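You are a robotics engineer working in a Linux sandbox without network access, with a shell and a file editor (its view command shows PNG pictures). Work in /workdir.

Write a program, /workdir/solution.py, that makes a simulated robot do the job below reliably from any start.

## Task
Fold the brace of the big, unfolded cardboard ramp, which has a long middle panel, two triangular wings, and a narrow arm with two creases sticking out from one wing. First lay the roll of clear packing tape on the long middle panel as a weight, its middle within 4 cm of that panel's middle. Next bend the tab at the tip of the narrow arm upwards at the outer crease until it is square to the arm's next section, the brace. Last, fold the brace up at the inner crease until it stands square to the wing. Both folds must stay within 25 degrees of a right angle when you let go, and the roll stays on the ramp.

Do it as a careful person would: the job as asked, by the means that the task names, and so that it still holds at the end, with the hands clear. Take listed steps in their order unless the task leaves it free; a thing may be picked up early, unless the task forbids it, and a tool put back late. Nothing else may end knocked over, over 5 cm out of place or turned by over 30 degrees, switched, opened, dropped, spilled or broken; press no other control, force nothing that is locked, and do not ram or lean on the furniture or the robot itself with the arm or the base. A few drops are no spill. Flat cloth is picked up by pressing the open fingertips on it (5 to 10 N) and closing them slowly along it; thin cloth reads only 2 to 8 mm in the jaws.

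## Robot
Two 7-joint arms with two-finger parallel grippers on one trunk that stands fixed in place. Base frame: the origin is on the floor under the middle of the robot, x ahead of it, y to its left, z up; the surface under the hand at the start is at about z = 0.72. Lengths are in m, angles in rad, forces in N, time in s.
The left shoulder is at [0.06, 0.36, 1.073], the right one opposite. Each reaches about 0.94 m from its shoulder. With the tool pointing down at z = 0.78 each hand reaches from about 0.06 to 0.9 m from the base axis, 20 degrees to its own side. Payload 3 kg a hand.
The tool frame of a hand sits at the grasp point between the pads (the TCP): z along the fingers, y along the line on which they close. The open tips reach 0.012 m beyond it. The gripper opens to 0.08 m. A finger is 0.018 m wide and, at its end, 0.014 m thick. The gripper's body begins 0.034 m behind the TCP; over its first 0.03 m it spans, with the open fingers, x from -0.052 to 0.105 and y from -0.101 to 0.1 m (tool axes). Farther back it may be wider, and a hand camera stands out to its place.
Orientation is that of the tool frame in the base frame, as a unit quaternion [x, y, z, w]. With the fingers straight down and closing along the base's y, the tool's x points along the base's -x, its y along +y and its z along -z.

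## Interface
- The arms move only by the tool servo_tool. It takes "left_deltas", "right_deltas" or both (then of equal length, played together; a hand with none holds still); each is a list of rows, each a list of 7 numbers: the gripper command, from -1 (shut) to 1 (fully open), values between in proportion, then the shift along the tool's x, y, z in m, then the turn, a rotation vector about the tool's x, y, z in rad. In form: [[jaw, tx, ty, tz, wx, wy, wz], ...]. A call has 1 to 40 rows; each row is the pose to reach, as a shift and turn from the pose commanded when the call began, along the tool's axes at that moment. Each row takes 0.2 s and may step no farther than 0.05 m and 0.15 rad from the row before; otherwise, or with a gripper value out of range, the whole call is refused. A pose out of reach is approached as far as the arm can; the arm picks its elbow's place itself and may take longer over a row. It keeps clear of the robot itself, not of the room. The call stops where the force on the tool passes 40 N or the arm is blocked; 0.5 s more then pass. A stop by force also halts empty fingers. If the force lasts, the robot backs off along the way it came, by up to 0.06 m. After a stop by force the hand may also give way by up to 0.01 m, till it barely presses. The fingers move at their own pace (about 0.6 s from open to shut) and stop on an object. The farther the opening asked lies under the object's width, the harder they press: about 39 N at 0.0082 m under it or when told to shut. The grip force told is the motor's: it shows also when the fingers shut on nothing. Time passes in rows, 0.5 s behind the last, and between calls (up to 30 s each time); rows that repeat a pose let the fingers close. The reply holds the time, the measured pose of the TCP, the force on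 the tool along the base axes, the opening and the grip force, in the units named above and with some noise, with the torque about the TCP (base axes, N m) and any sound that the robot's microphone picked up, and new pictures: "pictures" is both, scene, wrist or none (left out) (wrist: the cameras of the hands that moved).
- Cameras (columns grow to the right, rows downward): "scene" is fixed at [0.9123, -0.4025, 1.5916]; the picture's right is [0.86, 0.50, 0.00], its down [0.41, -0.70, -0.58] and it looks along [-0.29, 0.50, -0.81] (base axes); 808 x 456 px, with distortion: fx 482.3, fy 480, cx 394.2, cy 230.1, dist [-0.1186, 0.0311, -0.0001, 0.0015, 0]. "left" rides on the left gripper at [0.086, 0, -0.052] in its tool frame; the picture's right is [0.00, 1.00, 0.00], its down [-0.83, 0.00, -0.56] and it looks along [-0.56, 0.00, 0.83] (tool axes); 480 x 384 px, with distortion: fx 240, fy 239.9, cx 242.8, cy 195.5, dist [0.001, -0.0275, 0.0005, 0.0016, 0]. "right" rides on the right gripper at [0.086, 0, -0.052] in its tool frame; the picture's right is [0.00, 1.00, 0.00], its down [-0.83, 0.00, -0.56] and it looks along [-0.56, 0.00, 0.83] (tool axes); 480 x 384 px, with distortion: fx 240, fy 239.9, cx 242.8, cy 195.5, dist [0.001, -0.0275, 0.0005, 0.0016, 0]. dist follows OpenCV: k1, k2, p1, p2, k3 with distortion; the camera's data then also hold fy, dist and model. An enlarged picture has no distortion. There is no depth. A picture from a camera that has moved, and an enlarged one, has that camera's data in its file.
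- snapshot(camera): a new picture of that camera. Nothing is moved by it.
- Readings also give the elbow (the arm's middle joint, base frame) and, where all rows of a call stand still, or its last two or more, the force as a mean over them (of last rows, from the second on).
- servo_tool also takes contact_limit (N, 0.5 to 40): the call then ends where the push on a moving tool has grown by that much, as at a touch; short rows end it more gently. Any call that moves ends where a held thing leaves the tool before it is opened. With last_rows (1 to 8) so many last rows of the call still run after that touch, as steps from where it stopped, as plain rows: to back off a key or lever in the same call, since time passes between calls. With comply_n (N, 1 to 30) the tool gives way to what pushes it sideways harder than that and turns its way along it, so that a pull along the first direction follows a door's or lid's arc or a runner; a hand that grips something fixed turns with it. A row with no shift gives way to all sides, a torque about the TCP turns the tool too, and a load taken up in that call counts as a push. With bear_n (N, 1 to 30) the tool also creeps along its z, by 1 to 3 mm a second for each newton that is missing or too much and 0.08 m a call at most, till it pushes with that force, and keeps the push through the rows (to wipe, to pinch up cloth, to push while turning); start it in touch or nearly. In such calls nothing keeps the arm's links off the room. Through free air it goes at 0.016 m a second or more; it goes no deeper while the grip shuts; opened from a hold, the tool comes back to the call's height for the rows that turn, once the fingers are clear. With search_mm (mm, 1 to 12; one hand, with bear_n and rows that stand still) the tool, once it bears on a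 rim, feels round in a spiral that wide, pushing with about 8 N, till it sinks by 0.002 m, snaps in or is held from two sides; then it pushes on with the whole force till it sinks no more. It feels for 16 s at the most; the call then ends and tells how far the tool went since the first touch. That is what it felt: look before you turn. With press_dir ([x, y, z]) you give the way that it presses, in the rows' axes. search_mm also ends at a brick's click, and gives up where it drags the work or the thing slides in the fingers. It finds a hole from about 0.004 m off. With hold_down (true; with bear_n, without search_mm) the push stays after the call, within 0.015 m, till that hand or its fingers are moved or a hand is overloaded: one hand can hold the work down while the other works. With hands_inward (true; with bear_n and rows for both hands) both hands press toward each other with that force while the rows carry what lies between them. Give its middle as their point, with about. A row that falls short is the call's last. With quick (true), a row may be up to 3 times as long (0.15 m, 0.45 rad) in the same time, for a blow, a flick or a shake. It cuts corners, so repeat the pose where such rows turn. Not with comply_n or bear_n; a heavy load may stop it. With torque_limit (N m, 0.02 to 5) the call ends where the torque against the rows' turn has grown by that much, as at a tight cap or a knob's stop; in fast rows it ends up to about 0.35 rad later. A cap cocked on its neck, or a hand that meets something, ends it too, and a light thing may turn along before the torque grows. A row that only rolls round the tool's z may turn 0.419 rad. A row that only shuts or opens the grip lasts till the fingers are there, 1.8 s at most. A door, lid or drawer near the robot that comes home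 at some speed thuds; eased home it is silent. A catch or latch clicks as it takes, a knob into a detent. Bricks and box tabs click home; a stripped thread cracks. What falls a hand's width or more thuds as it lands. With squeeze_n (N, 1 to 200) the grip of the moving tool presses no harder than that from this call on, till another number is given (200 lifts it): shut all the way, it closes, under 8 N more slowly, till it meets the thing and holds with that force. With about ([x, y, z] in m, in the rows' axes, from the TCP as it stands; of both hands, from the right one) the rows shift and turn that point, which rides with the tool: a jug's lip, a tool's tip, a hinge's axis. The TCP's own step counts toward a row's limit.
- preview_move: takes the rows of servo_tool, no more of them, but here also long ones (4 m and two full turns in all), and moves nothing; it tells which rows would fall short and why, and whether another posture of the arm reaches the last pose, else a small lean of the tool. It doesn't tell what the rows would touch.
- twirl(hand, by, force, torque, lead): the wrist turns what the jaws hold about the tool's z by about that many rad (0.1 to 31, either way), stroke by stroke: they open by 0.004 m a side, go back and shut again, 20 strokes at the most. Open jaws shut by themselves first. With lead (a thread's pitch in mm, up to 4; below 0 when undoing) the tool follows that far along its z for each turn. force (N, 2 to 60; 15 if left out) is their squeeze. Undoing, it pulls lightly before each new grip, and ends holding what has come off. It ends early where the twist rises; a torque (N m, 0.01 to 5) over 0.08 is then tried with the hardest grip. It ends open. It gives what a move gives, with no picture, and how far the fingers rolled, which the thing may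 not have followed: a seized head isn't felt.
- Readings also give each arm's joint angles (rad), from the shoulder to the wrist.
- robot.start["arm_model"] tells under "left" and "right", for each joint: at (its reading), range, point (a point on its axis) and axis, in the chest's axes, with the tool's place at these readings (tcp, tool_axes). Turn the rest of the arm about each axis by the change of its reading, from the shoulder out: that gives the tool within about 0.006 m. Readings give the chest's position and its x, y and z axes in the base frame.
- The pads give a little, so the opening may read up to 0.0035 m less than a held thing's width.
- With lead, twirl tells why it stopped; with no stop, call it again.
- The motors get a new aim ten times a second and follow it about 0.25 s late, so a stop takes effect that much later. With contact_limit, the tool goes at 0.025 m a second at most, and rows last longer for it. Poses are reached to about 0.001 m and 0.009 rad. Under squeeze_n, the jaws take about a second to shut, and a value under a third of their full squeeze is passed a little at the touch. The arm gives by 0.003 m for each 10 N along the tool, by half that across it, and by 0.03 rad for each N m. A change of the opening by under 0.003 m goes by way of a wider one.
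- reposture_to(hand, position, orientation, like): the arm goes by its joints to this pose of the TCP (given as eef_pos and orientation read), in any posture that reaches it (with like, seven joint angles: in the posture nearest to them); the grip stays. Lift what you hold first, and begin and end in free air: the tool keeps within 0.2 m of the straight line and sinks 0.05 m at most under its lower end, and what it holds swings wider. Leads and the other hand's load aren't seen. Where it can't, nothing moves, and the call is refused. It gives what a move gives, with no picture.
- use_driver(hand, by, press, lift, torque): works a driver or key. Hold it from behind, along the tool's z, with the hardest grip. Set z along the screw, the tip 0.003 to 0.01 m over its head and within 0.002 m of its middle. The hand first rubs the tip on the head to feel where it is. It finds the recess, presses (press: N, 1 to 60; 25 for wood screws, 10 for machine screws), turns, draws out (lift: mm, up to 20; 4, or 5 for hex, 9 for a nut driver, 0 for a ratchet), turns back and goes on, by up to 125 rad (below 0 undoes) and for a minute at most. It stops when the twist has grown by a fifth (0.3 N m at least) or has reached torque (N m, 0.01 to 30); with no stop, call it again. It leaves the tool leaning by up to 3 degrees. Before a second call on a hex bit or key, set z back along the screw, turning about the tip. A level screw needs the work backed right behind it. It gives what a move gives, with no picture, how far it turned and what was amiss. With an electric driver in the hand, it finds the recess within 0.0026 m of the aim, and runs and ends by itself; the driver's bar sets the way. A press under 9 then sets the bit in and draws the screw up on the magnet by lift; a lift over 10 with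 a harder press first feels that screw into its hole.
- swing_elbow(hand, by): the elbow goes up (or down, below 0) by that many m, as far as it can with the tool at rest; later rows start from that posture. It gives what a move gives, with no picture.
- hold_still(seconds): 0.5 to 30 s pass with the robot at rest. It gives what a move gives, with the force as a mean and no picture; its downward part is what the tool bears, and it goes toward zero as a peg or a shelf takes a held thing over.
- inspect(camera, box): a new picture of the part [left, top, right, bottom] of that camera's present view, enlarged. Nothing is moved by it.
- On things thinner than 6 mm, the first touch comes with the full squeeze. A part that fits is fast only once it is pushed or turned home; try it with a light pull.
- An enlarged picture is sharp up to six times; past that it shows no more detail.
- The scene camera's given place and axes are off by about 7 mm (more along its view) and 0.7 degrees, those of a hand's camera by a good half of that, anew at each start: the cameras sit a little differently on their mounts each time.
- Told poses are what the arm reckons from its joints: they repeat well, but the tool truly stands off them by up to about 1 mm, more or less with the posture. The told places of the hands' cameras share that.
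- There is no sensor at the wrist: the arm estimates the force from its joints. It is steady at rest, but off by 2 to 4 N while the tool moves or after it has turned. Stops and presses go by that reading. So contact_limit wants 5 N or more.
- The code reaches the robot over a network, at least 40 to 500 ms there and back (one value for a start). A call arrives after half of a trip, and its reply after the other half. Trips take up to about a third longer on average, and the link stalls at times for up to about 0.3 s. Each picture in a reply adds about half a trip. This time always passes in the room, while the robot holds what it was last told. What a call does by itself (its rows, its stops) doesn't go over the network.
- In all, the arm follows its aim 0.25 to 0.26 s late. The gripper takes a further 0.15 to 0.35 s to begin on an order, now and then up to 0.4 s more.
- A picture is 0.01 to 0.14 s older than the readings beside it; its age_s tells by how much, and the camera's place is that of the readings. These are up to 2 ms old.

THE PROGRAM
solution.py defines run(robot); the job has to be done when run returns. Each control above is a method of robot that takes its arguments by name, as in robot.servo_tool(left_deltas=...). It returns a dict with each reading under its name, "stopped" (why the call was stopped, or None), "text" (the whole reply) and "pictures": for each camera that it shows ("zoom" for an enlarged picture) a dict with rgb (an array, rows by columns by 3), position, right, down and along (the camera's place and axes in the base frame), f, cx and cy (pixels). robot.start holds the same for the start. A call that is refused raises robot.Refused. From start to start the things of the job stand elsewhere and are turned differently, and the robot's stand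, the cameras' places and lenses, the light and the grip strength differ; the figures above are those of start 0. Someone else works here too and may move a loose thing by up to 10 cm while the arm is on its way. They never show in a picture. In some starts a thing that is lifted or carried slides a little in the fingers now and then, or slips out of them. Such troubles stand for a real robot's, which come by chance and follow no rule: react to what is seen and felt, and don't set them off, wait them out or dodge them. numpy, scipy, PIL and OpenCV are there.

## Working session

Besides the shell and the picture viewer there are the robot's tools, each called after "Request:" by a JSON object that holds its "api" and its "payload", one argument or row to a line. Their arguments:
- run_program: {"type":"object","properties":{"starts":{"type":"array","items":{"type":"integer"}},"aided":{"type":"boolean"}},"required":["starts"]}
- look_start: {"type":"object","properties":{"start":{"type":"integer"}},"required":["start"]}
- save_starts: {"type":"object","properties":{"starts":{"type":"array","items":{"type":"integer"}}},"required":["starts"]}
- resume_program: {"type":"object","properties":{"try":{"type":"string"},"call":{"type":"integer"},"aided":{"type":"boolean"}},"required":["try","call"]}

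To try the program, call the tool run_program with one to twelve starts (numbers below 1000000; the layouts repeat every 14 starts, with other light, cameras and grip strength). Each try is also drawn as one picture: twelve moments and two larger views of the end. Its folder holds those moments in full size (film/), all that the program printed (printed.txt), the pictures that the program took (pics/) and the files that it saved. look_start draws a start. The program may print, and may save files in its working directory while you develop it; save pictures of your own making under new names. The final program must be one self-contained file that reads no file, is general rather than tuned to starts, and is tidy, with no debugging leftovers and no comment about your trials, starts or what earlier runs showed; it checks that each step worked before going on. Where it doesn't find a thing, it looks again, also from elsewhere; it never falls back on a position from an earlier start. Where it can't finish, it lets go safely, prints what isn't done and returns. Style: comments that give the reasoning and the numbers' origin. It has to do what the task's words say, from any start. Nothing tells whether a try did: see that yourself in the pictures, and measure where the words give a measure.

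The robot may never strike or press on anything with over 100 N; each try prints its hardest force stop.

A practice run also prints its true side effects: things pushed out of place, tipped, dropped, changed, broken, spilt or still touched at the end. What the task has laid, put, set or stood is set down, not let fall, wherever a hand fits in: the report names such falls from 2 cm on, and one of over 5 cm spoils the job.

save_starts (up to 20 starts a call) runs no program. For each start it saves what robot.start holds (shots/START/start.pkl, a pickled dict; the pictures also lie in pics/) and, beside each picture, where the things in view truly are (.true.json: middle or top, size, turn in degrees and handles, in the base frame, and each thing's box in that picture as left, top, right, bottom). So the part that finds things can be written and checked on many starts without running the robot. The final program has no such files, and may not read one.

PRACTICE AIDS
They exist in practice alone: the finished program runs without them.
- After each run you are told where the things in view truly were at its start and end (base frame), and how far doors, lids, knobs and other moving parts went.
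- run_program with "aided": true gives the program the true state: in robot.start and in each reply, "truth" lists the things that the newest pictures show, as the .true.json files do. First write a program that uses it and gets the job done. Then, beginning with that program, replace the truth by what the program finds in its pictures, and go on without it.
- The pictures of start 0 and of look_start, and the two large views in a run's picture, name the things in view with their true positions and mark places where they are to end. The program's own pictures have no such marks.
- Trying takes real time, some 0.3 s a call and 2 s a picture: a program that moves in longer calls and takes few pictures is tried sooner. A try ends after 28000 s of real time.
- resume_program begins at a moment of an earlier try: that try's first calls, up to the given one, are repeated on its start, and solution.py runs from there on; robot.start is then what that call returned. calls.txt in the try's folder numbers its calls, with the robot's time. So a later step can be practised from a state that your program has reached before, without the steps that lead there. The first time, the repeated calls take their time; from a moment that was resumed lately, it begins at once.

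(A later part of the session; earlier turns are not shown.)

Request:
{"api": "run_program", "payload": {
  "starts": [218,8,4],
  "aided": true
}}

```text
start 218: the program ran to its end; ended at 109 s after 50 calls; force stops 0; side effects: ramp was pushed out of place; picture: runs/016_start218/film.png
truly, at the start (base frame, m): packing tape roll middle [0.896, -0.202, 0.744], turned 6.0 degrees; cardboard ramp middle [0.755, 0.162, 0.736], turned -83.0 degrees; brace tab middle [0.633, -0.158, 0.8], turned to 24.0 degrees (shut 0.0, open 90.0); ramp brace middle [0.622, -0.072, 0.75], turned to 16.8 degrees (shut 0.0, open 90.0); plain ramp side middle [0.704, 0.239, 0.733], turned to -0.0 degrees (shut 0.0, open 90.0); tape machine cover middle [0.513, -0.455, 0.799], turned to -0.0 degrees (shut 0.0, open 105.0); steel ruler middle [0.606, 0.308, 0.721], turned -180.0 degrees; cutting board middle [0.63, 0.101, 0.726], turned -88.0 degrees; tape machine lever middle [0.568, -0.545, 0.833], turned to -0.0 degrees (shut 0.0, open 65.0); braced ramp side middle [0.686, 0.061, 0.734], turned to 0.0 degrees (shut 0.0, open 90.0); part-used tape roll middle [0.511, -0.455, 0.764], turned -60.0 degrees; tape machine middle [0.558, -0.455, 0.76], turned -90.0 degrees; pencil middle [0.58, -0.315, 0.724], turned 7.0 degrees; golf ball middle [0.749, -0.392, 0.745], turned -90.0 degrees; cardboard strip middle [0.725, -0.335, 0.722], turned 3.0 degrees; golf ball middle [0.762, -0.438, 0.745], turned -90.0 degrees
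truly, at the end (base frame, m): packing tape roll middle [0.772, 0.164, 0.762], turned 41.0 degrees; cardboard ramp middle [0.803, 0.213, 0.736], turned -65.0 degrees; brace tab middle [0.791, -0.144, 0.733], turned to 6.3 degrees (shut 0.0, open 90.0); ramp brace middle [0.748, -0.052, 0.734], turned to -3.4 degrees (shut 0.0, open 90.0); tape machine cover middle [0.513, -0.455, 0.799], turned to -0.0 degrees (shut 0.0, open 105.0); tape machine lever middle [0.568, -0.545, 0.833], turned to -0.0 degrees (shut 0.0, open 65.0); loose tape end middle [0.695, 0.142, 0.762], turned to 30.6 degrees (shut -12.0, open 100.0); part-used tape roll middle [0.511, -0.455, 0.764], turned -60.0 degrees; tape machine middle [0.558, -0.455, 0.76], turned -90.0 degrees; plain ramp side middle [0.731, 0.272, 0.733], turned to -0.0 degrees (shut 0.0, open 90.0); cutting board middle [0.632, 0.112, 0.726], turned -88.0 degrees; braced ramp side middle [0.768, 0.096, 0.734], turned to 0.0 degrees (shut 0.0, open 90.0); glue gun switch middle [0.561, -0.678, 0.83], slid to 0.0 (shut 0.0, open 0.007); steel ruler middle [0.606, 0.308, 0.721], turned -180.0 degrees; pencil middle [0.58, -0.315, 0.724], turned 7.0 degrees; hot glue gun middle [0.578, -0.65, 0.774], turned 60.0 degrees
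truly, parts that move: brace tab turns from 0 (shut) to 90 (open) degrees: 24 at the start, 6.3 to 24 on the way, 6.3 at the end; ramp brace turns from 0 (shut) to 90 (open) degrees: 16.8 at the start, -6.2 to 16.8 on the way, -3.4 at the end; plain ramp side turns from 0 (shut) to 90 (open) degrees: -0 at the start, -0 to 0.1 on the way, -0 at the end; tape machine cover turns from 0 (shut) to 105 (open) degrees: -0 at the start, -0 to -0 on the way, -0 at the end; tape machine lever turns from 0 (shut) to 65 (open) degrees: -0 at the start, -0 to -0 on the way, -0 at the end; braced ramp side turns from 0 (shut) to 90 (open) degrees: 0 at the start, 0 to 0 on the way, 0 at the end; glue gun switch slides from 0 (shut) to 7 (open) mm: 0 at the start, 0 to 0 on the way, 0 at the end; glue stick in the gun slides from 0 (shut) to 55 (open) mm: 0 at the start, 0 to 0 on the way, 0 at the end
Roll 39.1 cm from the panel's middle, tab at 25, brace at 17 degrees.
The fingers did not get round the roll's wall; trying another place on it.
Roll 39.0 cm from the panel's middle, tab at 5, brace at -5 degrees.
Done.

start 8: the program ran to its end; ended at 160 s after 63 calls; force stops 0; side effects: none; picture: runs/016_start8/film.png
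truly, at the start (base frame, m): packing tape roll middle [0.896, -0.202, 0.744], turned 6.0 degrees; cardboard ramp middle [0.755, 0.162, 0.736], turned -83.0 degrees; brace tab middle [0.633, -0.158, 0.8], turned to 24.0 degrees (shut 0.0, open 90.0); ramp brace middle [0.622, -0.072, 0.75], turned to 16.8 degrees (shut 0.0, open 90.0); tape machine cover middle [0.513, -0.455, 0.799], turned to -0.0 degrees (shut 0.0, open 105.0); pencil middle [0.58, -0.315, 0.724], turned 7.0 degrees; part-used tape roll middle [0.511, -0.455, 0.764], turned -60.0 degrees; tape machine middle [0.558, -0.455, 0.76], turned -90.0 degrees; tape machine lever middle [0.568, -0.545, 0.833], turned to -0.0 degrees (shut 0.0, open 65.0); cutting board middle [0.63, 0.101, 0.726], turned -88.0 degrees; braced ramp side middle [0.686, 0.061, 0.734], turned to 0.0 degrees (shut 0.0, open 90.0); plain ramp side middle [0.704, 0.239, 0.733], turned to -0.0 degrees (shut 0.0, open 90.0); cardboard strip middle [0.725, -0.335, 0.722], turned 3.0 degrees; golf ball middle [0.749, -0.392, 0.745], turned -90.0 degrees; steel ruler middle [0.606, 0.308, 0.721], turned -180.0 degrees; golf ball middle [0.762, -0.438, 0.745], turned -90.0 degrees
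truly, at the end (base frame, m): packing tape roll middle [0.716, 0.068, 0.761], turned 128.0 degrees; cardboard ramp middle [0.755, 0.162, 0.736], turned -83.0 degrees; brace tab middle [0.633, -0.158, 0.8], turned to 24.0 degrees (shut 0.0, open 90.0); ramp brace middle [0.622, -0.072, 0.75], turned to 16.7 degrees (shut 0.0, open 90.0); loose tape end middle [0.717, 0.0, 0.758], turned to -6.1 degrees (shut -12.0, open 100.0); braced ramp side middle [0.686, 0.061, 0.734], turned to 0.0 degrees (shut 0.0, open 90.0); cutting board middle [0.63, 0.101, 0.726], turned -88.0 degrees; plain ramp side middle [0.704, 0.239, 0.733], turned to -0.0 degrees (shut 0.0, open 90.0); steel ruler middle [0.606, 0.308, 0.721], turned -180.0 degrees
truly, parts that move: brace tab turns from 0 (shut) to 90 (open) degrees: 24 at the start, 24 to 24 on the way, 24 at the end; ramp brace turns from 0 (shut) to 90 (open) degrees: 16.8 at the start, 16.7 to 16.8 on the way, 16.7 at the end; tape machine cover turns from 0 (shut) to 105 (open) degrees: -0 at the start, -0 to -0 on the way, -0 at the end; tape machine lever turns from 0 (shut) to 65 (open) degrees: -0 at the start, -0 to -0 on the way, -0 at the end; braced ramp side turns from 0 (shut) to 90 (open) degrees: 0 at the start, 0 to 0 on the way, 0 at the end; plain ramp side turns from 0 (shut) to 90 (open) degrees: -0 at the start, -0 to -0 on the way, -0 at the end; glue gun switch slides from 0 (shut) to 7 (open) mm: 0 at the start, 0 to 0 on the way, 0 at the end; glue stick in the gun slides from 0 (shut) to 55 (open) mm: 0 at the start, 0 to 0 on the way, 0 at the end
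Roll 39.1 cm from the panel's middle, tab at 24, brace at 18 degrees.
The fingers did not get round the roll's wall; trying another place on it.
Roll 39.1 cm from the panel's middle, tab at 24, brace at 18 degrees.
The fingers did not get round the roll's wall; trying another place on it.
Roll 37.8 cm from the panel's middle, tab at 24, brace at 18 degrees.
Done.

start 4: the program ran to its end; ended at 85 s after 33 calls; force stops 0; side effects: none; picture: runs/016_start4/film.png
truly, at the start (base frame, m): packing tape roll middle [0.862, -0.153, 0.744], turned -87.0 degrees; cardboard ramp middle [0.755, 0.162, 0.736], turned -83.0 degrees; brace tab middle [0.633, -0.158, 0.8], turned to 24.0 degrees (shut 0.0, open 90.0); ramp brace middle [0.622, -0.072, 0.75], turned to 16.8 degrees (shut 0.0, open 90.0); tape machine cover middle [0.513, -0.455, 0.799], turned to -0.0 degrees (shut 0.0, open 105.0); tape machine lever middle [0.568, -0.545, 0.833], turned to -0.0 degrees (shut 0.0, open 65.0); cutting board middle [0.63, 0.101, 0.726], turned -88.0 degrees; part-used tape roll middle [0.511, -0.455, 0.764], turned -60.0 degrees; tape machine middle [0.558, -0.455, 0.76], turned -90.0 degrees; pencil middle [0.58, -0.315, 0.724], turned 7.0 degrees; braced ramp side middle [0.686, 0.061, 0.734], turned to 0.0 degrees (shut 0.0, open 90.0); steel ruler middle [0.606, 0.308, 0.721], turned -180.0 degrees; golf ball middle [0.749, -0.392, 0.745], turned -90.0 degrees; plain ramp side middle [0.704, 0.239, 0.733], turned to -0.0 degrees (shut 0.0, open 90.0); cardboard strip middle [0.725, -0.335, 0.722], turned 3.0 degrees; golf ball middle [0.762, -0.438, 0.745], turned -90.0 degrees
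truly, at the end (base frame, m): packing tape roll middle [0.715, 0.068, 0.761], turned -72.0 degrees; cardboard ramp middle [0.755, 0.162, 0.736], turned -83.0 degrees; brace tab middle [0.633, -0.159, 0.8], turned to 23.9 degrees (shut 0.0, open 90.0); ramp brace middle [0.622, -0.072, 0.75], turned to 16.7 degrees (shut 0.0, open 90.0); braced ramp side middle [0.686, 0.061, 0.734], turned to 0.0 degrees (shut 0.0, open 90.0); loose tape end middle [0.735, 0.137, 0.763], turned to 2.6 degrees (shut -12.0, open 100.0); cutting board middle [0.63, 0.101, 0.726], turned -88.0 degrees; plain ramp side middle [0.704, 0.239, 0.733], turned to -0.0 degrees (shut 0.0, open 90.0); steel ruler middle [0.606, 0.308, 0.721], turned -180.0 degrees
truly, parts that move: brace tab turns from 0 (shut) to 90 (open) degrees: 24 at the start, 23.9 to 24 on the way, 23.9 at the end; ramp brace turns from 0 (shut) to 90 (open) degrees: 16.8 at the start, 16.7 to 16.8 on the way, 16.7 at the end; tape machine cover turns from 0 (shut) to 105 (open) degrees: -0 at the start, -0 to -0 on the way, -0 at the end; tape machine lever turns from 0 (shut) to 65 (open) degrees: -0 at the start, -0 to -0 on the way, -0 at the end; braced ramp side turns from 0 (shut) to 90 (open) degrees: 0 at the start, 0 to 0 on the way, 0 at the end; plain ramp side turns from 0 (shut) to 90 (open) degrees: -0 at the start, -0 to -0 on the way, -0 at the end; glue gun switch slides from 0 (shut) to 7 (open) mm: 0 at the start, 0 to 0 on the way, 0 at the end; glue gun trigger turns from 0 (shut) to 20 (open) degrees: -0 at the start, -0 to -0 on the way, -0 at the end
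Roll 33.3 cm from the panel's middle, tab at 25, brace at 17 degrees.
Done.
```

```bash
cd /workdir; cut -c1-215 runs/016_start218/trace.txt | sed -n 17,75p | grep -v "PROBE" | sed 's/ tail.*//' 
```

```text
   roll [ 0.896 -0.204  0.768] [ 0.8977 -0.2028  0.7666] (72, 72, array([-0.0322, -0.    ]))
Roll 39.1 cm from the panel's middle, tab at 25, brace at 17 degrees.
   grip right 30 1 0 23 0.026 (-0.05, -0.085) [0.014 0.005 0.042]
      #14 repos right t31 [0.7937, -0.1641, 1.0301] [ 0.3  0.8  0.   1.  -0.   1.3 -0.5] w 0.0801 F [1.0, -1.3, 0.8] 
      #15 servo right t33 [0.8512, -0.1471, 0.8143] [ 0.4  1.2 -0.2  0.9 -0.3  0.9 -0.2] w 0.0801 F [-1.8, 2.2, 0.7] 
      #16 pic7 TRUTH [0.755, 0.162, 0.736] 7.0 br 16.8 tab 24.0 wing 0.0 roll [0.896, -0.202, 0.744] 0
   hover [ 0.8959 -0.2017  0.7697] (72, 72, array([-0.0028, -0.0077]))
      #17 servo right t37 [0.8497, -0.1482, 0.7573] [ 0.4  1.3 -0.2  0.8 -0.2  0.9 -0.2] w 0.0801 F [0.5, -1.8, 0.3] 
      #18 servo right t39 [0.8507, -0.147, 0.7618] [ 0.4  1.4 -0.2  0.7 -0.2  0.9 -0.2] w 0.0493 F [-1.6, -0.9, 5.8] 
The fingers did not get round the roll's wall; trying another place on it.
      #19 servo right t41 [0.8502, -0.1467, 0.7628] [ 0.4  1.3 -0.2  0.7 -0.2  0.9 -0.2] w 0.0498 F [-0.7, -1.8, 0.2] 
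      #20 servo right t44 [0.7898, -0.1584, 1.0246] [ 0.3  0.8 -0.   1.1 -0.   1.3 -0.4] w 0.0498 F [0.3, -1.4, -2.5] 
      #21 repos right t46 [0.5478, -0.0684, 1.0305] [ 0.5  0.1  0.   2.  -0.   1.   0. ] w 0.0487 F [1.2, -0.2, -0.1] 
      #22 servo right t48 [0.548, -0.0687, 1.0294] [ 0.5  0.1  0.   2.1 -0.   1.   0. ] w 0.0798 F [2.1, -1.2, 0.2] 
      #23 pic8 TRUTH [0.77, 0.164, 0.736] 10.0 br -6.2 tab 6.7 wing 0.0 roll [0.505, -0.121, 0.747] 4
      #24 repos right t53 [0.6847, 0.0131, 1.0299] [ 0.4  0.6  0.2  1.3 -0.1  1.2 -3.1] w 0.0798 F [0.9, -2.0, 0.2] 
      #25 pic9 TRUTH [0.77, 0.164, 0.736] 10.0 br -6.2 tab 6.7 wing 0.0 roll [0.505, -0.121, 0.747] 4
   survey right [ 0.7715  0.1642  9.3459 -5.4538  5.1366] [[0.99, 0.99], [1.0, 1.0]] [-6.  -3.1 -1.   0.4 -7.6 -8.4]
      #26 pic10 TRUTH [0.77, 0.164, 0.736] 10.0 br -6.2 tab 6.7 wing 0.0 roll [0.505, -0.121, 0.747] 4
      #27 repos right t59 [0.4293, -0.1617, 1.0301] [ 0.4 -0.3  0.1  2.5  0.   0.9 -0. ] w 0.0798 F [1.3, 1.0, 0.3] 
      #28 pic11 TRUTH [0.77, 0.164, 0.736] 10.0 br -6.2 tab 6.7 wing 0.0 roll [0.505, -0.121, 0.747] 4
   roll [ 0.5   -0.124  0.768] [ 0.5085 -0.1234  0.7683] (56, 72, array([-0.0222,  0.0705]))
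Roll 39.0 cm from the panel's middle, tab at 5, brace at -5 degrees.
   grip left 140 -1 0 23 0.026 (0.0, 0.0) [0.034 0.021 0.037]
      #29 repos right t61 [0.44, -0.4401, 1.0301] [-0.3 -0.4  0.1  2.6  0.1  0.9 -0.1] w 0.0798 F [1.0, 0.4, 0.9] 
      #30 repos left t65 [0.5176, -0.0527, 1.0295] [ 0.7  0.2  0.1  1.9 -0.   1.  -2.4] w 0.0801 F [-6.3, 1.3, -4.3] 
      #31 servo left t68 [0.5162, -0.0525, 0.8172] [ 0.4  0.6  0.3  2.1  0.5  0.4 -3.1] w 0.0801 F [-6.9, 0.4, -2.1] 
      #32 pic12 TRUTH [0.77, 0.164, 0.736] 10.0 br -6.2 tab 6.7 wing 0.0 roll [0.505, -0.121, 0.747] 4
   hover [ 0.5049 -0.1205  0.772 ] (71, 72, array([0.0563, 0.0367]))
      #33 servo left t71 [0.5142, -0.0497, 0.764] [ 0.4  0.7  0.3  2.1  0.5  0.3 -3.2] w 0.0801 F [0.1, -0.1, 0.7] stopped in row 14 (left hand): the force on the tool changed by as much as was asked; the commanded 
      #34 servo left t73 [0.5144, -0.0516, 0.7664] [ 0.4  0.7  0.4  2.1  0.5  0.2 -3.2] w 0.0148 F [-1.3, -5.1, 4.0] 
      #35 servo left t80 [0.7976, 0.0012, 0.7992] [ 0.4  1.2  0.1  1.   0.4  0.8 -2.8] w 0.0146 F [0.5, -1.5, -2.6] 
      #36 pic13 TRUTH [0.802, 0.213, 0.737] 25.0 br -3.4 tab 6.4 wing 0.0 roll [0.806, -0.049, 0.795] 24
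      #37 servo left t83 [0.7533, 0.2063, 0.8032] [ 0.4  0.9 -0.2  1.5  0.2  0.8 -2.6] w 0.0146 F [0.4, -0.3, -1.5] 
      #38 pic14 TRUTH [0.802, 0.213, 0.737] 25.0 br -3.4 tab 6.4 wing 0.0 roll [0.772, 0.164, 0.78] 4
      #39 servo left t86 [0.7549, 0.2061, 0.7876] [ 0.4  0.9 -0.2  1.5  0.2  0.8 -2.6] w 0.0146 F [0.5, -0.2, -3.8] stopped in row 10 (left hand): the force on the tool changed by as much as was asked; the commanded
      #40 servo left t87 [0.7536, 0.2062, 0.7871] [ 0.4  0.9 -0.2  1.5  0.2  0.8 -2.6] w 0.0146 F [-0.7, 0.4, 0.6] stopped in row 3 (left hand): the force on the tool changed by as much as was asked; the commanded p
      #41 servo left t88 [0.7536, 0.2061, 0.7871] [ 0.4  0.9 -0.2  1.5  0.2  0.8 -2.6] w 0.0476 F [0.0, 0.0, 0.4] 
      #42 servo left t91 [0.7539, 0.207, 1.0295] [ 0.4  0.6 -0.2  1.4  0.1  1.2 -2.6] w 0.0476 F [0.1, 0.2, -0.4] 
      #43 repos left t95 [0.5735, 0.0149, 1.0303] [ 0.7  0.2 -0.1  1.8  0.   1.  -0. ] w 0.0476 F [3.2, 0.7, 3.6] 
      #44 servo left t97 [0.5736, 0.0149, 1.0302] [ 0.7  0.2 -0.1  1.8  0.   1.  -0. ] w 0.0795 F [3.2, 0.7, 3.7] 
      #45 pic15 TRUTH [0.803, 0.213, 0.736] 25.0 br -3.4 tab 6.3 wing 0.0 roll [0.772, 0.164, 0.762] 0
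      #46 repos left t102 [0.6906, -0.0636, 1.0295] [ 0.5  0.8  0.2  1.  -0.1  1.3 -3.1] w 0.0795 F [-0.5, 0.2, 1.4] 
      #47 pic16 TRUTH [0.803, 0.213, 0.736] 25.0 br -3.4 tab 6.3 wing 0.0 roll [0.772, 0.164, 0.762] 0
   survey left [ 0.7996  0.216  25.1982 -1.7319  2.4463] [[1.0, 1.0], [1.0, 1.0]] [ 2.8 -3.5  2.5 -1.9  4.3  3.4]
      #48 pic17 TRUTH [0.803, 0.213, 0.736] 25.0 br -3.4 tab 6.3 wing 0.0 roll [0.772, 0.164, 0.762] 0
      #49 repos left t108 [0.6907, 0.1869, 1.0299] [ 0.3  0.4 -0.   1.7  0.   1.1 -0. ] w 0.0795 F [4.2, 0.1, 4.6] 
      #50 pic18 TRUTH [0.803, 0.213, 0.736] 25.0 br -3.4 tab 6.3 wing 0.0 roll [0.772, 0.164, 0.762] 0
   roll [0.768 0.166 0.786] [0.7746 0.1662 0.7833] (72, 72, array([ 0.0738, -0.0416]))
Done.
```

View /workdir/runs/016_start218/film.png

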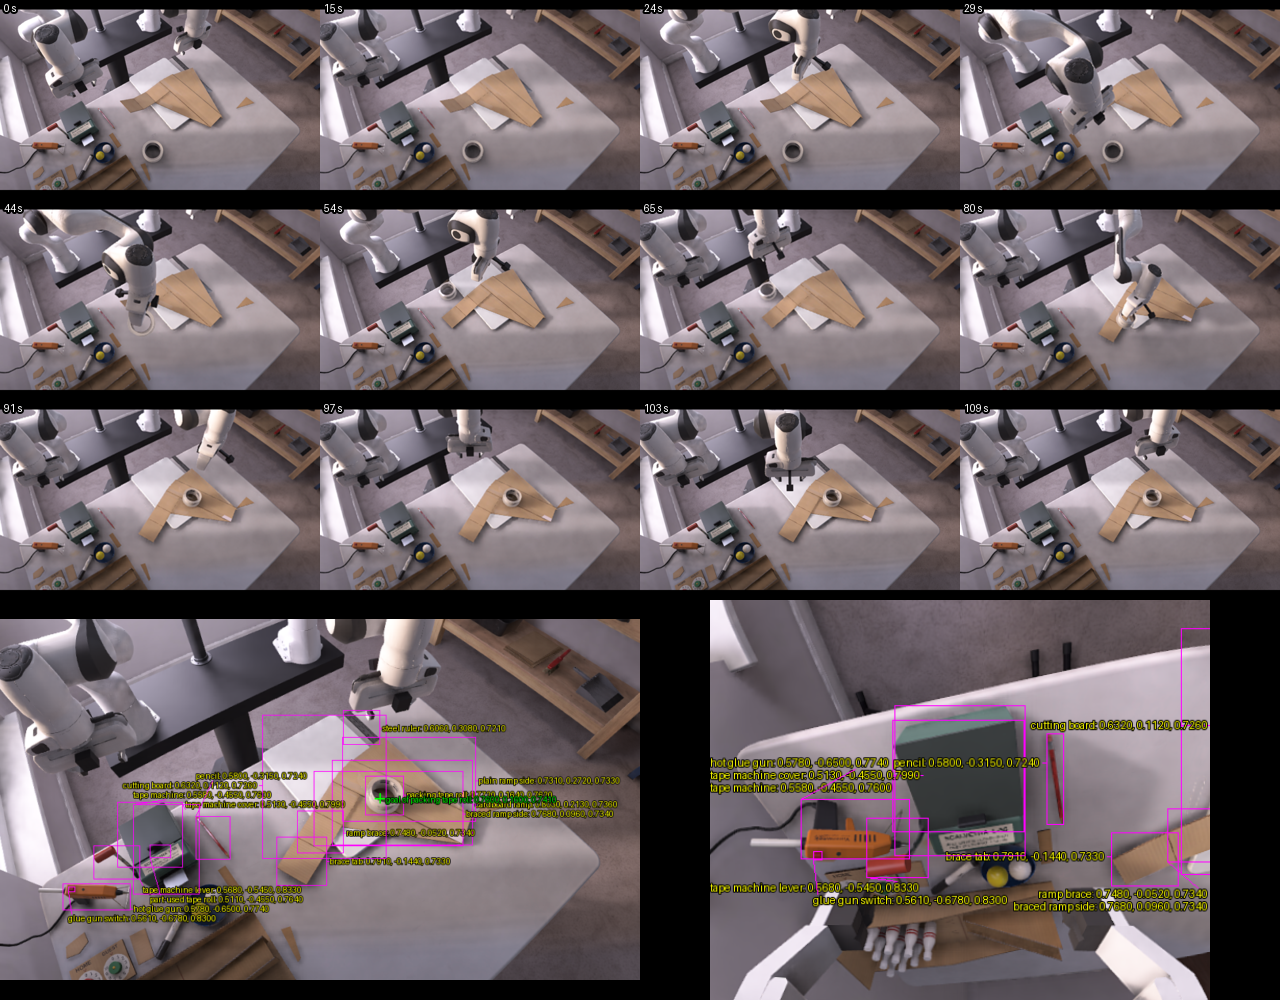

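```bash
cd /workdir; ls dev; wc -l dev/p*.py; cat dev/final.sh dev/mk.sh; cat dev/p1_head.py
```

```text
a.png
b.png
ba.py
base.py
c1.py
e1.py
e2.py
final.sh
k1.py
k2.py
k3.py
k4.py
kin.py
l.txt
lib.py
mk.sh
mont.py
o.png
p1_head.py
p2_vis.bak
p2_vis.py
p3_move.py
p4_job.py
p5_dev.py
r.txt
r1.py
sheet.py
sheet0.png
sheet1.png
sheet2.png
sheet3.png
show.py
showlog.py
t1.py
t10.py
t11.py
t12.py
t13.pkl
t13.py
t14.py
t15.py
t16.py
t17.py
t18.py
t19.py
t2.py
t20.py
t21.py
t22.pkl
t22.py
t23.py
t24.py
t3.py
t4.py
t5.py
t6.py
t7.py
t7b.py
t8.pkl
t8.py
t8b.py
t9.py
tr.sh
vis.py
vis0.py
  104 dev/p1_head.py
  298 dev/p2_vis.py
  230 dev/p3_move.py
  174 dev/p4_job.py
   39 dev/p5_dev.py
  845 total
cd /workdir/dev; cat p1_head.py p2_vis.py p3_move.py p4_job.py > vis0.py; cat vis0.py p5_dev.py > vis.py
grep -v -e 'DEBUG' -e "print('   " -e '\.probe(' vis0.py | python3 -c "
import sys,re
s=re.sub(r'\n{4,}','\n\n\n',sys.stdin.read());open('../solution.py','w').write(s.rstrip()+'\n')"
python3 -m pyflakes ../solution.py 2>/dev/null; python3 -c "import ast;ast.parse(open('../solution.py').read())"; wc ../solution.py; awk 'length>120{print FILENAME": "FNR" long"}' ../solution.py
cd /workdir/dev; cat p1_head.py p2_vis.py p3_move.py p4_job.py p5_dev.py > vis.py; cp vis.py ../solution.py
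"""Weigh the cardboard ramp down with the tape roll, then fold its tab and its brace square.

The ramp is a chain of hinged plates: middle panel - wing - brace - tab. It lies loose and slides
under a very light push, so the folds are not pushed. A hand pinches the tip of the tab and carries
it round the crease that is to bend, which turns that crease and leaves the others alone. Every
step is measured with a hand camera before and after, and done again if it is off.

Lengths are in m; angles are in degrees, except those of the joints.
"""
from contextlib import suppress
from dataclasses import astuple, dataclass, replace
from itertools import product

import cv2
import numpy as np
from scipy.optimize import least_squares
from scipy.spatial.transform import Rotation

UP = np.array([0.0, 0.0, 1.0])
TABLE_Z = 0.72                    # from the robot's description
RAMP_Z = TABLE_Z + 0.018          # on a 12 mm cutting board, two layers of 3 mm card

# The ramp's shape, measured on pictures of it. Its own axes start at the middle of the long panel:
# u runs along that panel towards the wings' points, v across it, away from the narrow arm.
FLAT_PLATES = (                   # (top below RAMP_Z, corners as (u, v))
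    (0.000, [(-0.212, -0.051), (0.213, -0.051), (0.213, 0.051), (-0.198, 0.051)]),      # middle panel
    (0.003, [(-0.193, 0.051), (0.211, 0.051), (-0.146, 0.199)]),                        # plain wing
    (0.003, [(-0.206, -0.051), (-0.206, -0.208), (0.214, -0.051)]),                     # wing with the arm
    (0.000, [(-0.209, -0.051), (-0.209, -0.170), (-0.113, -0.170), (-0.113, -0.051)]),  # the arm's root
)
ARM_U, ARM_HALF_WIDTH = -0.161, 0.048
INNER_CREASE_V = -0.170
BRACE_LENGTH, TAB_LENGTH = 0.097, 0.107

# A standard roll of 48 mm packing tape on a 3 inch core.
ROLL_HEIGHT, ROLL_INNER, ROLL_OUTER = 0.048, 0.038, 0.0525
ROLL_WALL = (ROLL_INNER + ROLL_OUTER) / 2
ROLL_RIM = 0.040                  # where the core's dark edge meets the bright tape


class Unfinished(Exception):
    """The job cannot go on; the message says why."""


def heading(angle):
    """Level unit vector at this angle from the base's x."""
    return np.array([np.cos(np.radians(angle)), np.sin(np.radians(angle)), 0.0])


def bearing(vector):
    return np.degrees(np.arctan2(vector[1], vector[0]))


def wrapped(angle):
    return (angle + 180.0) % 360.0 - 180.0


@dataclass(frozen=True)
class Ramp:
    """Where the ramp lies and how far its two creases are bent (0 is flat)."""
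    x: float
    y: float
    yaw: float
    brace: float = 0.0
    tab: float = 0.0

    @property
    def u(self):
        return heading(self.yaw)

    @property
    def v(self):
        return heading(self.yaw + 90)

    def at(self, u, v, z=RAMP_Z):
        return np.array([self.x, self.y, z]) + u * self.u + v * self.v

    def local(self, point):
        offset = point - self.at(0, 0)
        return offset @ self.u, offset @ self.v

    def outward(self, slope):
        """Direction along a section of the arm that has risen by this angle."""
        return -self.v * np.cos(np.radians(slope)) + UP * np.sin(np.radians(slope))

    def arm_line(self):
        """The middles of the inner crease, of the outer crease and of the tab's tip."""
        inner = self.at(ARM_U, INNER_CREASE_V)
        outer = inner + BRACE_LENGTH * self.outward(self.brace)
        return inner, outer, outer + TAB_LENGTH * self.outward(self.brace + self.tab)

    def flat_plates(self):
        return [np.array([self.at(u, v, RAMP_Z - drop) for u, v in corners])
                for drop, corners in FLAT_PLATES]

    def arm_plates(self):
        inner, outer, tip = self.arm_line()
        side = ARM_HALF_WIDTH * self.u
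        return [np.array([a - side, b - side, b + side, a + side])
                for a, b in ((inner, outer), (outer, tip))]

    def plates(self):
        return self.flat_plates() + self.arm_plates()
```

```bash
cd /workdir; cat dev/p3_move.py dev/p4_job.py
```

```text
# ---------------------------------------------------------------------------------------- moving

CLEAR_Z = 1.03                    # free air: the tab's tip stands no higher than 0.88
OPEN, AJAR, SHUT = 1.0, 0.2, -1.0     # AJAR is 48 mm: wide enough for 15 mm of error, and fits the roll's hole
SPINS = (-110, 200)               # the range of the wrist's last joint, less 9 degrees at each end
TOUCH = 7.0                       # N; the force reading is off by up to 4 N while the tool moves
GRIP_DEPTH = 0.012                # TCP under the roll's top: the pads lie on its wall, the tips 24 mm down it


def in_steps(poses, step):
    """Poses along straight lines through the given ones, the first left out, at most step m and
    0.12 rad apart (a row may turn 0.15)."""
    path = []
    for (position, axes), (next_position, next_axes) in zip(poses, poses[1:]):
        shift, turn = next_position - position, Rotation.from_matrix(next_axes @ axes.T).as_rotvec()
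        count = int(max(np.linalg.norm(shift) / step, np.linalg.norm(turn) / 0.12)) + 1
        share = np.arange(1, count + 1)[:, None] / count
        path += zip(position + share * shift, Rotation.from_rotvec(share * turn).as_matrix() @ axes)
    return path


class Hand:
    """One arm with its gripper and camera. A pose is (place of the TCP, matrix of the tool's axes)."""

    def __init__(self, robot, name):
        self.robot, self.name = robot, name
        self.side = 1 if name == "left" else -1
        self.reply = robot.start
        self.jaw = OPEN
        self.mount = np.zeros(6)
        shoulder = robot.start["arm_model"][name]["point"][0]
        self.shoulder = robot.start["chest position"] + shoulder @ np.array(robot.start["chest axes"])

    @property
    def pose(self):
        return tool_pose(self.reply, self.name)

    @property
    def width(self):
        return self.reply[self.name + "_width"]

    @property
    def holds_roll(self):
        """The roll's wall is 15 mm thick, and the pads give by up to 3.5."""
        return self.jaw == SHUT and self.width > 0.01

    def pointing_down(self, position, spin, lean=0.0):
        """Tool axes. Spin 0 has the camera on the shoulder's side and 180 has it on the far side.
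        A lean turns the tool about the jaws' line, camera side up."""
        yaw = bearing(position - self.shoulder) - self.side * spin
        return Rotation.from_euler("ZY", [yaw, 180 + lean], degrees=True).as_matrix()

    def spin_of(self, position, axes):
        spin = self.side * (bearing(position - self.shoulder) - bearing(-axes[:, 0]))
        return np.clip(np.mean(SPINS) + wrapped(spin - np.mean(SPINS)), *SPINS)

    def spare_reach(self, position, axes):
        """By the arm model, the wrist joints meet 0.207 behind the TCP and 0.088 off the tool's axis,
        and can be 0.719 from the shoulder at most."""
        flange = position - 0.207 * axes[:, 2] - self.shoulder
        return 0.719 - np.hypot(flange @ axes[:, 2], np.linalg.norm(np.cross(flange, axes[:, 2])) - 0.088)

    def above(self, place):
        """The point in free air over this place, or the nearest one that is in easy reach."""
        distance = np.clip(np.linalg.norm((place - self.shoulder)[:2]), 0.35, 0.76)
        return np.append((self.shoulder + distance * heading(bearing(place - self.shoulder)))[:2], CLEAR_Z)

    def swing(self, place, spin):
        """Through free air to above this place, fingers down. It goes by the joints, which also brings
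        the elbow back up: the hinted posture is the arm model's with the elbow on top, roughly."""
        position = self.above(place)
        stretch = np.linalg.norm((position - self.shoulder)[:2]) - 0.55
        azimuth = np.radians(bearing(position - self.shoulder))
        self.reply = self.robot.reposture_to(
            hand=self.name, position=position.tolist(),
            orientation=Rotation.from_matrix(self.pointing_down(position, spin)).as_quat().tolist(),
            like=[-self.side * azimuth, 3.5 * stretch, 0, 2.1 - 4 * stretch, 0, 1.1, -np.radians(spin)])
        if self.reply["stopped"]:
            raise Unfinished(f"the {self.name} arm was stopped in free air: {self.reply['stopped']}")

    def park(self):
        """Waits in front of its own shoulder, out of the other arm's way."""
        place = self.shoulder + (0.38, 0.08 * self.side, 0)
        if np.linalg.norm((self.pose[0] - place)[:2]) > 0.02:
            self.swing(place, 0)

    def follow(self, poses, step=0.03, **options):
        """Goes through the poses in straight lines, step m a row. True if it reached the last one."""
        path = in_steps([self.pose, *poses], step)
        for first in range(0, len(path), 40):
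            (position, axes), part = self.pose, path[first:first + 40]
            rows = [[self.jaw, *((place - position) @ axes), *Rotation.from_matrix(axes.T @ turned).as_rotvec()]
                    for place, turned in part]
            self.reply = self.robot.servo_tool(**{self.name + "_deltas": np.array(rows).tolist()}, **options)
            if self.reply["stopped"] or np.linalg.norm(self.pose[0] - part[-1][0]) > 0.008:
                return False
        return True

    def shift(self, offset, **options):
        position, axes = self.pose
        return self.follow([(position + offset, axes)], **options)

    def rise(self):
        """Straight up into free air, where the fingers turn to point down again."""
        for _ in range(3):
            position, axes = self.pose
            if position[2] > CLEAR_Z - 0.02:
                return
            halfway, high = position + (CLEAR_Z - position[2]) / 2 * UP, self.above(position)
            self.follow([(halfway, axes), (high, self.pointing_down(high, self.spin_of(high, axes)))])
        raise Unfinished(f"the {self.name} hand could not rise")

    def grip(self, jaw):
        """Opens or shuts the fingers, and gives the opening that they come to."""
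        self.jaw = jaw
        self.reply = self.robot.servo_tool(**{self.name + "_deltas": [[jaw, 0, 0, 0, 0, 0, 0]] * 4})
        return self.width

    def let_go(self):
        """Opens the fingers and rises. A held roll is first lowered till it stands on something; a touch
        that comes over 5 mm too high for the ramp is tried again, as it may be an error of the reading."""
        for _ in range(2):
            bottom = self.pose[0][2] + GRIP_DEPTH - ROLL_HEIGHT
            if self.holds_roll and bottom > RAMP_Z + 0.005:
                self.shift((TABLE_Z - 0.005 - bottom) * UP, step=0.0025, contact_limit=TOUCH)
        self.grip(AJAR)
        self.rise()

    def look(self):
        return View({**self.reply, **self.robot.snapshot(camera=self.name)}, self.name, self.mount)

    def look_at(self, target, spin):
        """A picture from above. The camera looks across the fingers, so 8 cm short of the target
        puts it in the picture's middle, clear of them."""
        self.swing(target + 0.08 * self.pointing_down(target, spin)[:, 0], spin)
        if self.jaw != OPEN:
            self.grip(OPEN)
        return self.look()


# ---------------------------------------------------------------------------------------- planning

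# The carried roll's top. Its bottom is then 28 mm over the ramp, so a roll that slides leaves the
# fingers before it can touch the ramp and drag it along; yet it falls less than 5 cm to the table.
CARRY_Z = TABLE_Z + 0.046 + ROLL_HEIGHT
# Where to set the roll down, as (u, v): the panel's middle, else a stop on the wing for the other hand.
RESTS = ((0.0, 0.0), (-0.05, -0.085), (-0.08, -0.11))
# (lean, cant) of the tool: upright, or tipped so as to reach farther or to keep away from the tab.
# At the largest, the gripper's body is still 10 mm over the roll and 15 mm over what that stands on.
# The last one reaches farthest: with a draw of 26 mm the open jaws' far finger just gets into the hole.
TILTS = ((0, 0), (10, 0), (18, 0), (-10, 0), (-18, 0), (0, 15), (0, 23), (0, 30), (0, 23, 0.026))
BODY = np.array([(-0.052, -0.101, -0.3), (0.105, 0.101, -0.034)])     # the gripper's box, from its description


@dataclass(frozen=True)
class Grip:
    """A hold on the roll's wall from above, one finger in the hole: the whole roll is too wide for
    the jaws. The wall lies to one side (1 or -1) of the roll's middle along the jaws' line. A cant
    tips the wrist outward over that wall; the jaws then tip the roll too, and level it on the way.
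    With a draw, the hand stays that far short of the wall and pulls the roll in as the jaws shut."""
    hand: Hand
    spin: float
    wall: int
    lean: float
    cant: float
    draw: float = 0.0

    def pose(self, top, level=False):
        axes = self.hand.pointing_down(top, self.spin, self.lean)
        cant = Rotation.from_euler("x", 0 if level else self.wall * self.cant, degrees=True)
        offset = self.wall * (ROLL_WALL + (0 if level else self.draw)) * axes[:, 1]
        return top + offset - GRIP_DEPTH * UP, axes @ cant.as_matrix()

    def route(self, ramp, top, rest):
        """The poses of a carry: gripped, lifted (and drawn away from the raised arm, if the roll stood
        beside it), over the rest, set down."""
        u, v = ramp.local(top)
        lifted = ramp.at(max(u, 0) if v < INNER_CREASE_V else u, v, CARRY_Z)
        return [self.pose(top), self.pose(lifted), self.pose(ramp.at(*rest, CARRY_Z), level=True),
                self.pose(ramp.at(*rest, RAMP_Z + ROLL_HEIGHT), level=True)]


def clearance(pose, points):
    """How far the nearest of the points is outside the gripper's box; below 0 if it is inside."""
    local = (points - pose[0]) @ pose[1]
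    return np.maximum(BODY[0] - local, local - BODY[1]).max(axis=1).min()


def choose_carry(hands, ramp, top, failed):
    """The safest grip and rest that bring the roll nearer to the panel's middle, or None. Places on
    the wall near those where a grip has failed (bearings from the roll's middle) are used last."""
    arm = rim_points(ramp.arm_plates(), 8)
    corners = np.array(list(product(BODY[:, 0], BODY[:, 1], BODY[1:, 2])))
    rests = [rest for rest in RESTS if np.hypot(*rest) < np.hypot(*ramp.local(top)) - 0.015]
    options = []
    for hand, spin, wall, tilt, rest in product(hands, range(*SPINS, 10), (-1, 1), TILTS, rests):
        grip = Grip(hand, spin, wall, *tilt)
        poses = grip.route(ramp, top, rest)
        reach = min(hand.spare_reach(*pose) for pose in poses)
        if reach < 0:
            continue
        room = min(clearance(pose, arm) for pose in poses[:1] + in_steps(poses, 0.05))
        if room < -0.03:              # to brush the springy arm is a last resort, for a roll right under it
            continue
        # Things of unknown height stand beyond the roll, so the gripper should overhang the roll
        # as little as it can on the side away from the ramp.
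        position, axes = poses[0]
        away = heading(bearing(top - ramp.at(0, 0)))
        overhang = ((position + corners @ axes.T - top) @ away).max() if np.hypot(*ramp.local(top)) > 0.2 else 0
        # The loose end, 6 cm long, covers about 45 degrees of the wall.
        near_failed = sum(max(0, 1 - abs(wrapped(bearing(position - top) - side)) / 45) for side in failed)
        # In m of room: more than 3 cm of it, or 2 of reach, adds nothing, and the arm model may be 5 mm
        # off. A tilt makes the hold less firm.
        merit = (min(room, 0.03) - 0.2 * (room < 0) + min(reach, 0.02) - 0.05 * (reach < 0.005)
                 - 0.4 * overhang - 0.1 * near_failed - 0.1 * np.hypot(*rest)
                 - 0.0006 * abs(grip.lean) - 0.0012 * grip.cant - grip.draw - 0.00001 * abs(spin))
        options.append((merit, grip, rest))
        DEBUG[grip,rest]=(room,reach,overhang)
    return max(options, key=lambda option: option[0])[1:] if options else None


def pinch_pose(ramp, swivel, out=0.0):
    """The jaws across the tab, 17 mm in from its tip (or that much farther out), camera towards the
    robot. The grip is 10 mm off the middle, away from the roll, and swivels in the tab's plane."""
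    slope = ramp.brace + ramp.tab
    along, across = ramp.outward(slope), ramp.outward(slope + 90)
    z = -along * np.cos(np.radians(swivel)) + ramp.u * np.sin(np.radians(swivel))
    return ramp.arm_line()[2] + (out - 0.017) * along - 0.01 * ramp.u, np.column_stack([np.cross(across, z), across, z])


# ---------------------------------------------------------------------------------------- the job

ROLL_TOLERANCE = 0.02             # half of what the task allows, to leave room for measuring error
FOLD_TOLERANCE = 12.0             # likewise
# With both folds square the tab is level, and the gripper that holds it is 20 cm tall there and would
# touch the ramp. So the two folds add up to this at most.
STEEPEST = 174.0


class Job:
    """Measures everything, does the first step that is not done, and measures again."""

    def __init__(self, robot):
        self.robot = robot
        self.left, self.right = Hand(robot, "left"), Hand(robot, "right")
        self.hand = self.left
        self.ramp = self.roll = None
        self.failed_grips = []
        self.to_do = ["the roll on the middle panel", "the tab's fold", "the brace's fold"]

    def use(self, hand):
        """Only one hand works over the ramp at a time."""
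        (self.right if hand is self.left else self.left).park()
        self.hand = hand

    def scene(self):
        return View(self.robot.snapshot(camera="scene"), "scene")

    def sweep(self):
        """Pictures of the whole table, for when a thing is not where it was expected."""
        views = []
        for hand in (self.left, self.right):
            self.use(hand)
            views += [hand.look_at(hand.shoulder + 0.65 * heading(-hand.side * angle), 0) for angle in (-5, 30)]
        return views + [self.scene()]

    def survey_ramp(self):
        """Measures the ramp from two opposite sides, which also corrects this hand's camera. If the
        pictures do not agree, it finds the ramp anew and looks from other sides."""
        for spin in (0, 20, -40, -70):
            if self.ramp is not None:
                views = [self.hand.look_at(self.ramp.arm_line()[0], spin + half) for half in (0, 180)]
                ramp = measure_ramp(views, self.ramp)
                print('   survey',self.hand.name,ramp and np.array(astuple(ramp)),np.round(DEBUG['agree'],2).tolist(),(views[0].mount*1e3).round(1))
                if ramp is not None:
                    self.ramp, self.hand.mount = ramp, views[0].mount
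                    return views
            self.ramp = find_ramp(self.sweep())
        raise Unfinished("the ramp could not be measured")

    def survey_roll(self, views):
        """Takes a close look at the likeliest places in these pictures, then in new ones."""
        for spin in (0, 180, 60):
            for place in find_roll(views):
                self.roll = measure_roll(self.hand.look_at(place, spin).hide(self.ramp.arm_plates()), place)
                print('   roll',place,self.roll,DEBUG.get('roll'))
                if self.roll is not None:
                    return
            views = self.sweep()
        raise Unfinished("the roll was not found")

    def move_roll(self):
        """Carries the roll to the panel's middle, or to where the other hand can take it on."""
        carry = choose_carry((self.left, self.right), self.ramp, self.roll, self.failed_grips)
        if carry is None:
            raise Unfinished("no hand can take the roll where it lies")
        grip, rest = carry
        print('   grip',grip.hand.name,grip.spin,grip.wall,grip.lean,grip.cant,grip.draw,rest,np.round(DEBUG[grip,rest],3))
        hand = grip.hand
        self.use(hand)
        hand.swing(grip.pose(self.roll)[0], grip.spin)
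        if self.take_roll(grip):
            self.failed_grips.clear()
            _, lifted, over, _ = grip.route(self.ramp, self.roll, rest)
            if hand.follow([lifted], step=0.01) and hand.holds_roll:
                self.robot.probe(hand)
                hand.follow([over], step=0.02)
                self.robot.probe(hand)
            if not hand.holds_roll:
                print("The roll slipped out of the fingers.")
        hand.let_go()

    def take_roll(self, grip):
        """Shuts the jaws on the roll's wall, after a last look from just above it. True if they hold it."""
        hand, hover = grip.hand, 0.06 * UP
        hand.jaw = OPEN if grip.draw else AJAR
        top = measure_roll(hand.look(), self.roll) if hand.follow([grip.pose(self.roll + hover)]) else None
        print('   hover',top,DEBUG.get('roll'))
        if top is None or np.linalg.norm((top - self.roll)[:2]) > 0.02:
            print("The roll is not where it was; looking again.")
            return False
        self.roll = top
        hand.follow([grip.pose(top + hover), grip.pose(top)], step=0.005, contact_limit=TOUCH)
        # The wall is 15 mm thick. The tape's loose end may stop a finger, or be pinched along with it.
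        if np.linalg.norm(hand.pose[0] - grip.pose(top)[0]) < 0.008 and 0.01 < hand.grip(SHUT) < 0.027:
            return True
        print("The fingers did not get round the roll's wall; trying another place on it.")
        self.failed_grips.append(bearing(grip.pose(top)[0] - top))
        return False

    def ramp_is_still(self):
        """False if the ramp has been moved since it was measured. From close by, 12 px are about 1 cm."""
        view = self.hand.look()
        print('   still',outline_agreement(view, self.ramp, within=12))
        return min(outline_agreement(view, self.ramp, within=12)) > 0.5

    def take_tab(self, swivel):
        """Comes up to the tab's tip end on, with a look at 12 and at 5 cm, and pinches it. True if the
        jaws hold it: the card is 3 mm thick."""
        hand = self.hand
        far, near, pinch = (pinch_pose(self.ramp, swivel, out) for out in (0.12, 0.05, 0.0))
        hand.swing(far[0], hand.spin_of(*far))
        hand.jaw = AJAR
        return (all(hand.follow([pose]) and self.ramp_is_still() for pose in (far, near))
                and hand.follow([pinch], step=0.005, contact_limit=TOUCH) and 0.001 < hand.grip(SHUT) < 0.006)

    def fold(self, hand, swivel, brace, tab):
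        """Leads the tab's tip along the arc that brings the creases to these angles."""
        ramp = self.ramp
        self.use(hand)
        if self.take_tab(swivel):
            arc = [replace(ramp, brace=b, tab=t) for b, t in np.linspace((ramp.brace, ramp.tab), (brace, tab), 25)]
            hand.follow([pinch_pose(stage, swivel) for stage in arc[1:]])
        else:
            print("The fingers did not get hold of the tab; looking again.")
        # The fingers leave along the tab, till they are well past its tip.
        hand.grip(AJAR)
        hand.shift(0.06 * np.cross(ramp.u, hand.pose[1][:, 1]), step=0.015)
        hand.rise()

    def next_step(self):
        """Does the first step that the last survey shows undone. False if all are done."""
        ramp = self.ramp
        offset = np.hypot(*ramp.local(self.roll))
        done = {"the roll on the middle panel": offset < ROLL_TOLERANCE,
                "the tab's fold": abs(ramp.tab - 90) < FOLD_TOLERANCE,
                "the brace's fold": abs(ramp.brace - 90) < FOLD_TOLERANCE}
        self.to_do = [step for step, is_done in done.items() if not is_done]
        print(f"Roll {100 * offset:.1f} cm from the panel's middle, "
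              f"tab at {ramp.tab:.0f}, brace at {ramp.brace:.0f} degrees.")
        roll_laid, tab_square, brace_square = done.values()
        # The tab points at the right hand until it is upright, and at the left hand after that. The
        # swivels keep each wrist away from its joints' limits all along the arc.
        if not roll_laid:
            self.move_roll()
        elif not tab_square and ramp.brace < 35:
            self.fold(self.right, -5, ramp.brace, 90)
        elif not (tab_square and brace_square):
            self.fold(self.left, -20, STEEPEST / 2, STEEPEST / 2)
        return bool(self.to_do)

    def work(self):
        self.ramp = find_ramp([View(self.robot.start, camera) for camera in ("scene", "left", "right")])
        self.use(self.left)
        self.survey_ramp()
        self.use(self.right)
        for _ in range(16):           # four steps do it when nothing slips or is moved
            self.survey_roll(self.survey_ramp() + [self.scene()])
            if not self.next_step():
                return
        raise Unfinished("too many tries")


def run(robot):
    job = Job(robot)
    try:
        job.work()
        print("Done.")
    except (Unfinished, robot.Refused) as reason:
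        print(f"Not done: {', '.join(job.to_do)}; {reason}.")
        with suppress(Unfinished, robot.Refused):
            job.hand.let_go()
```

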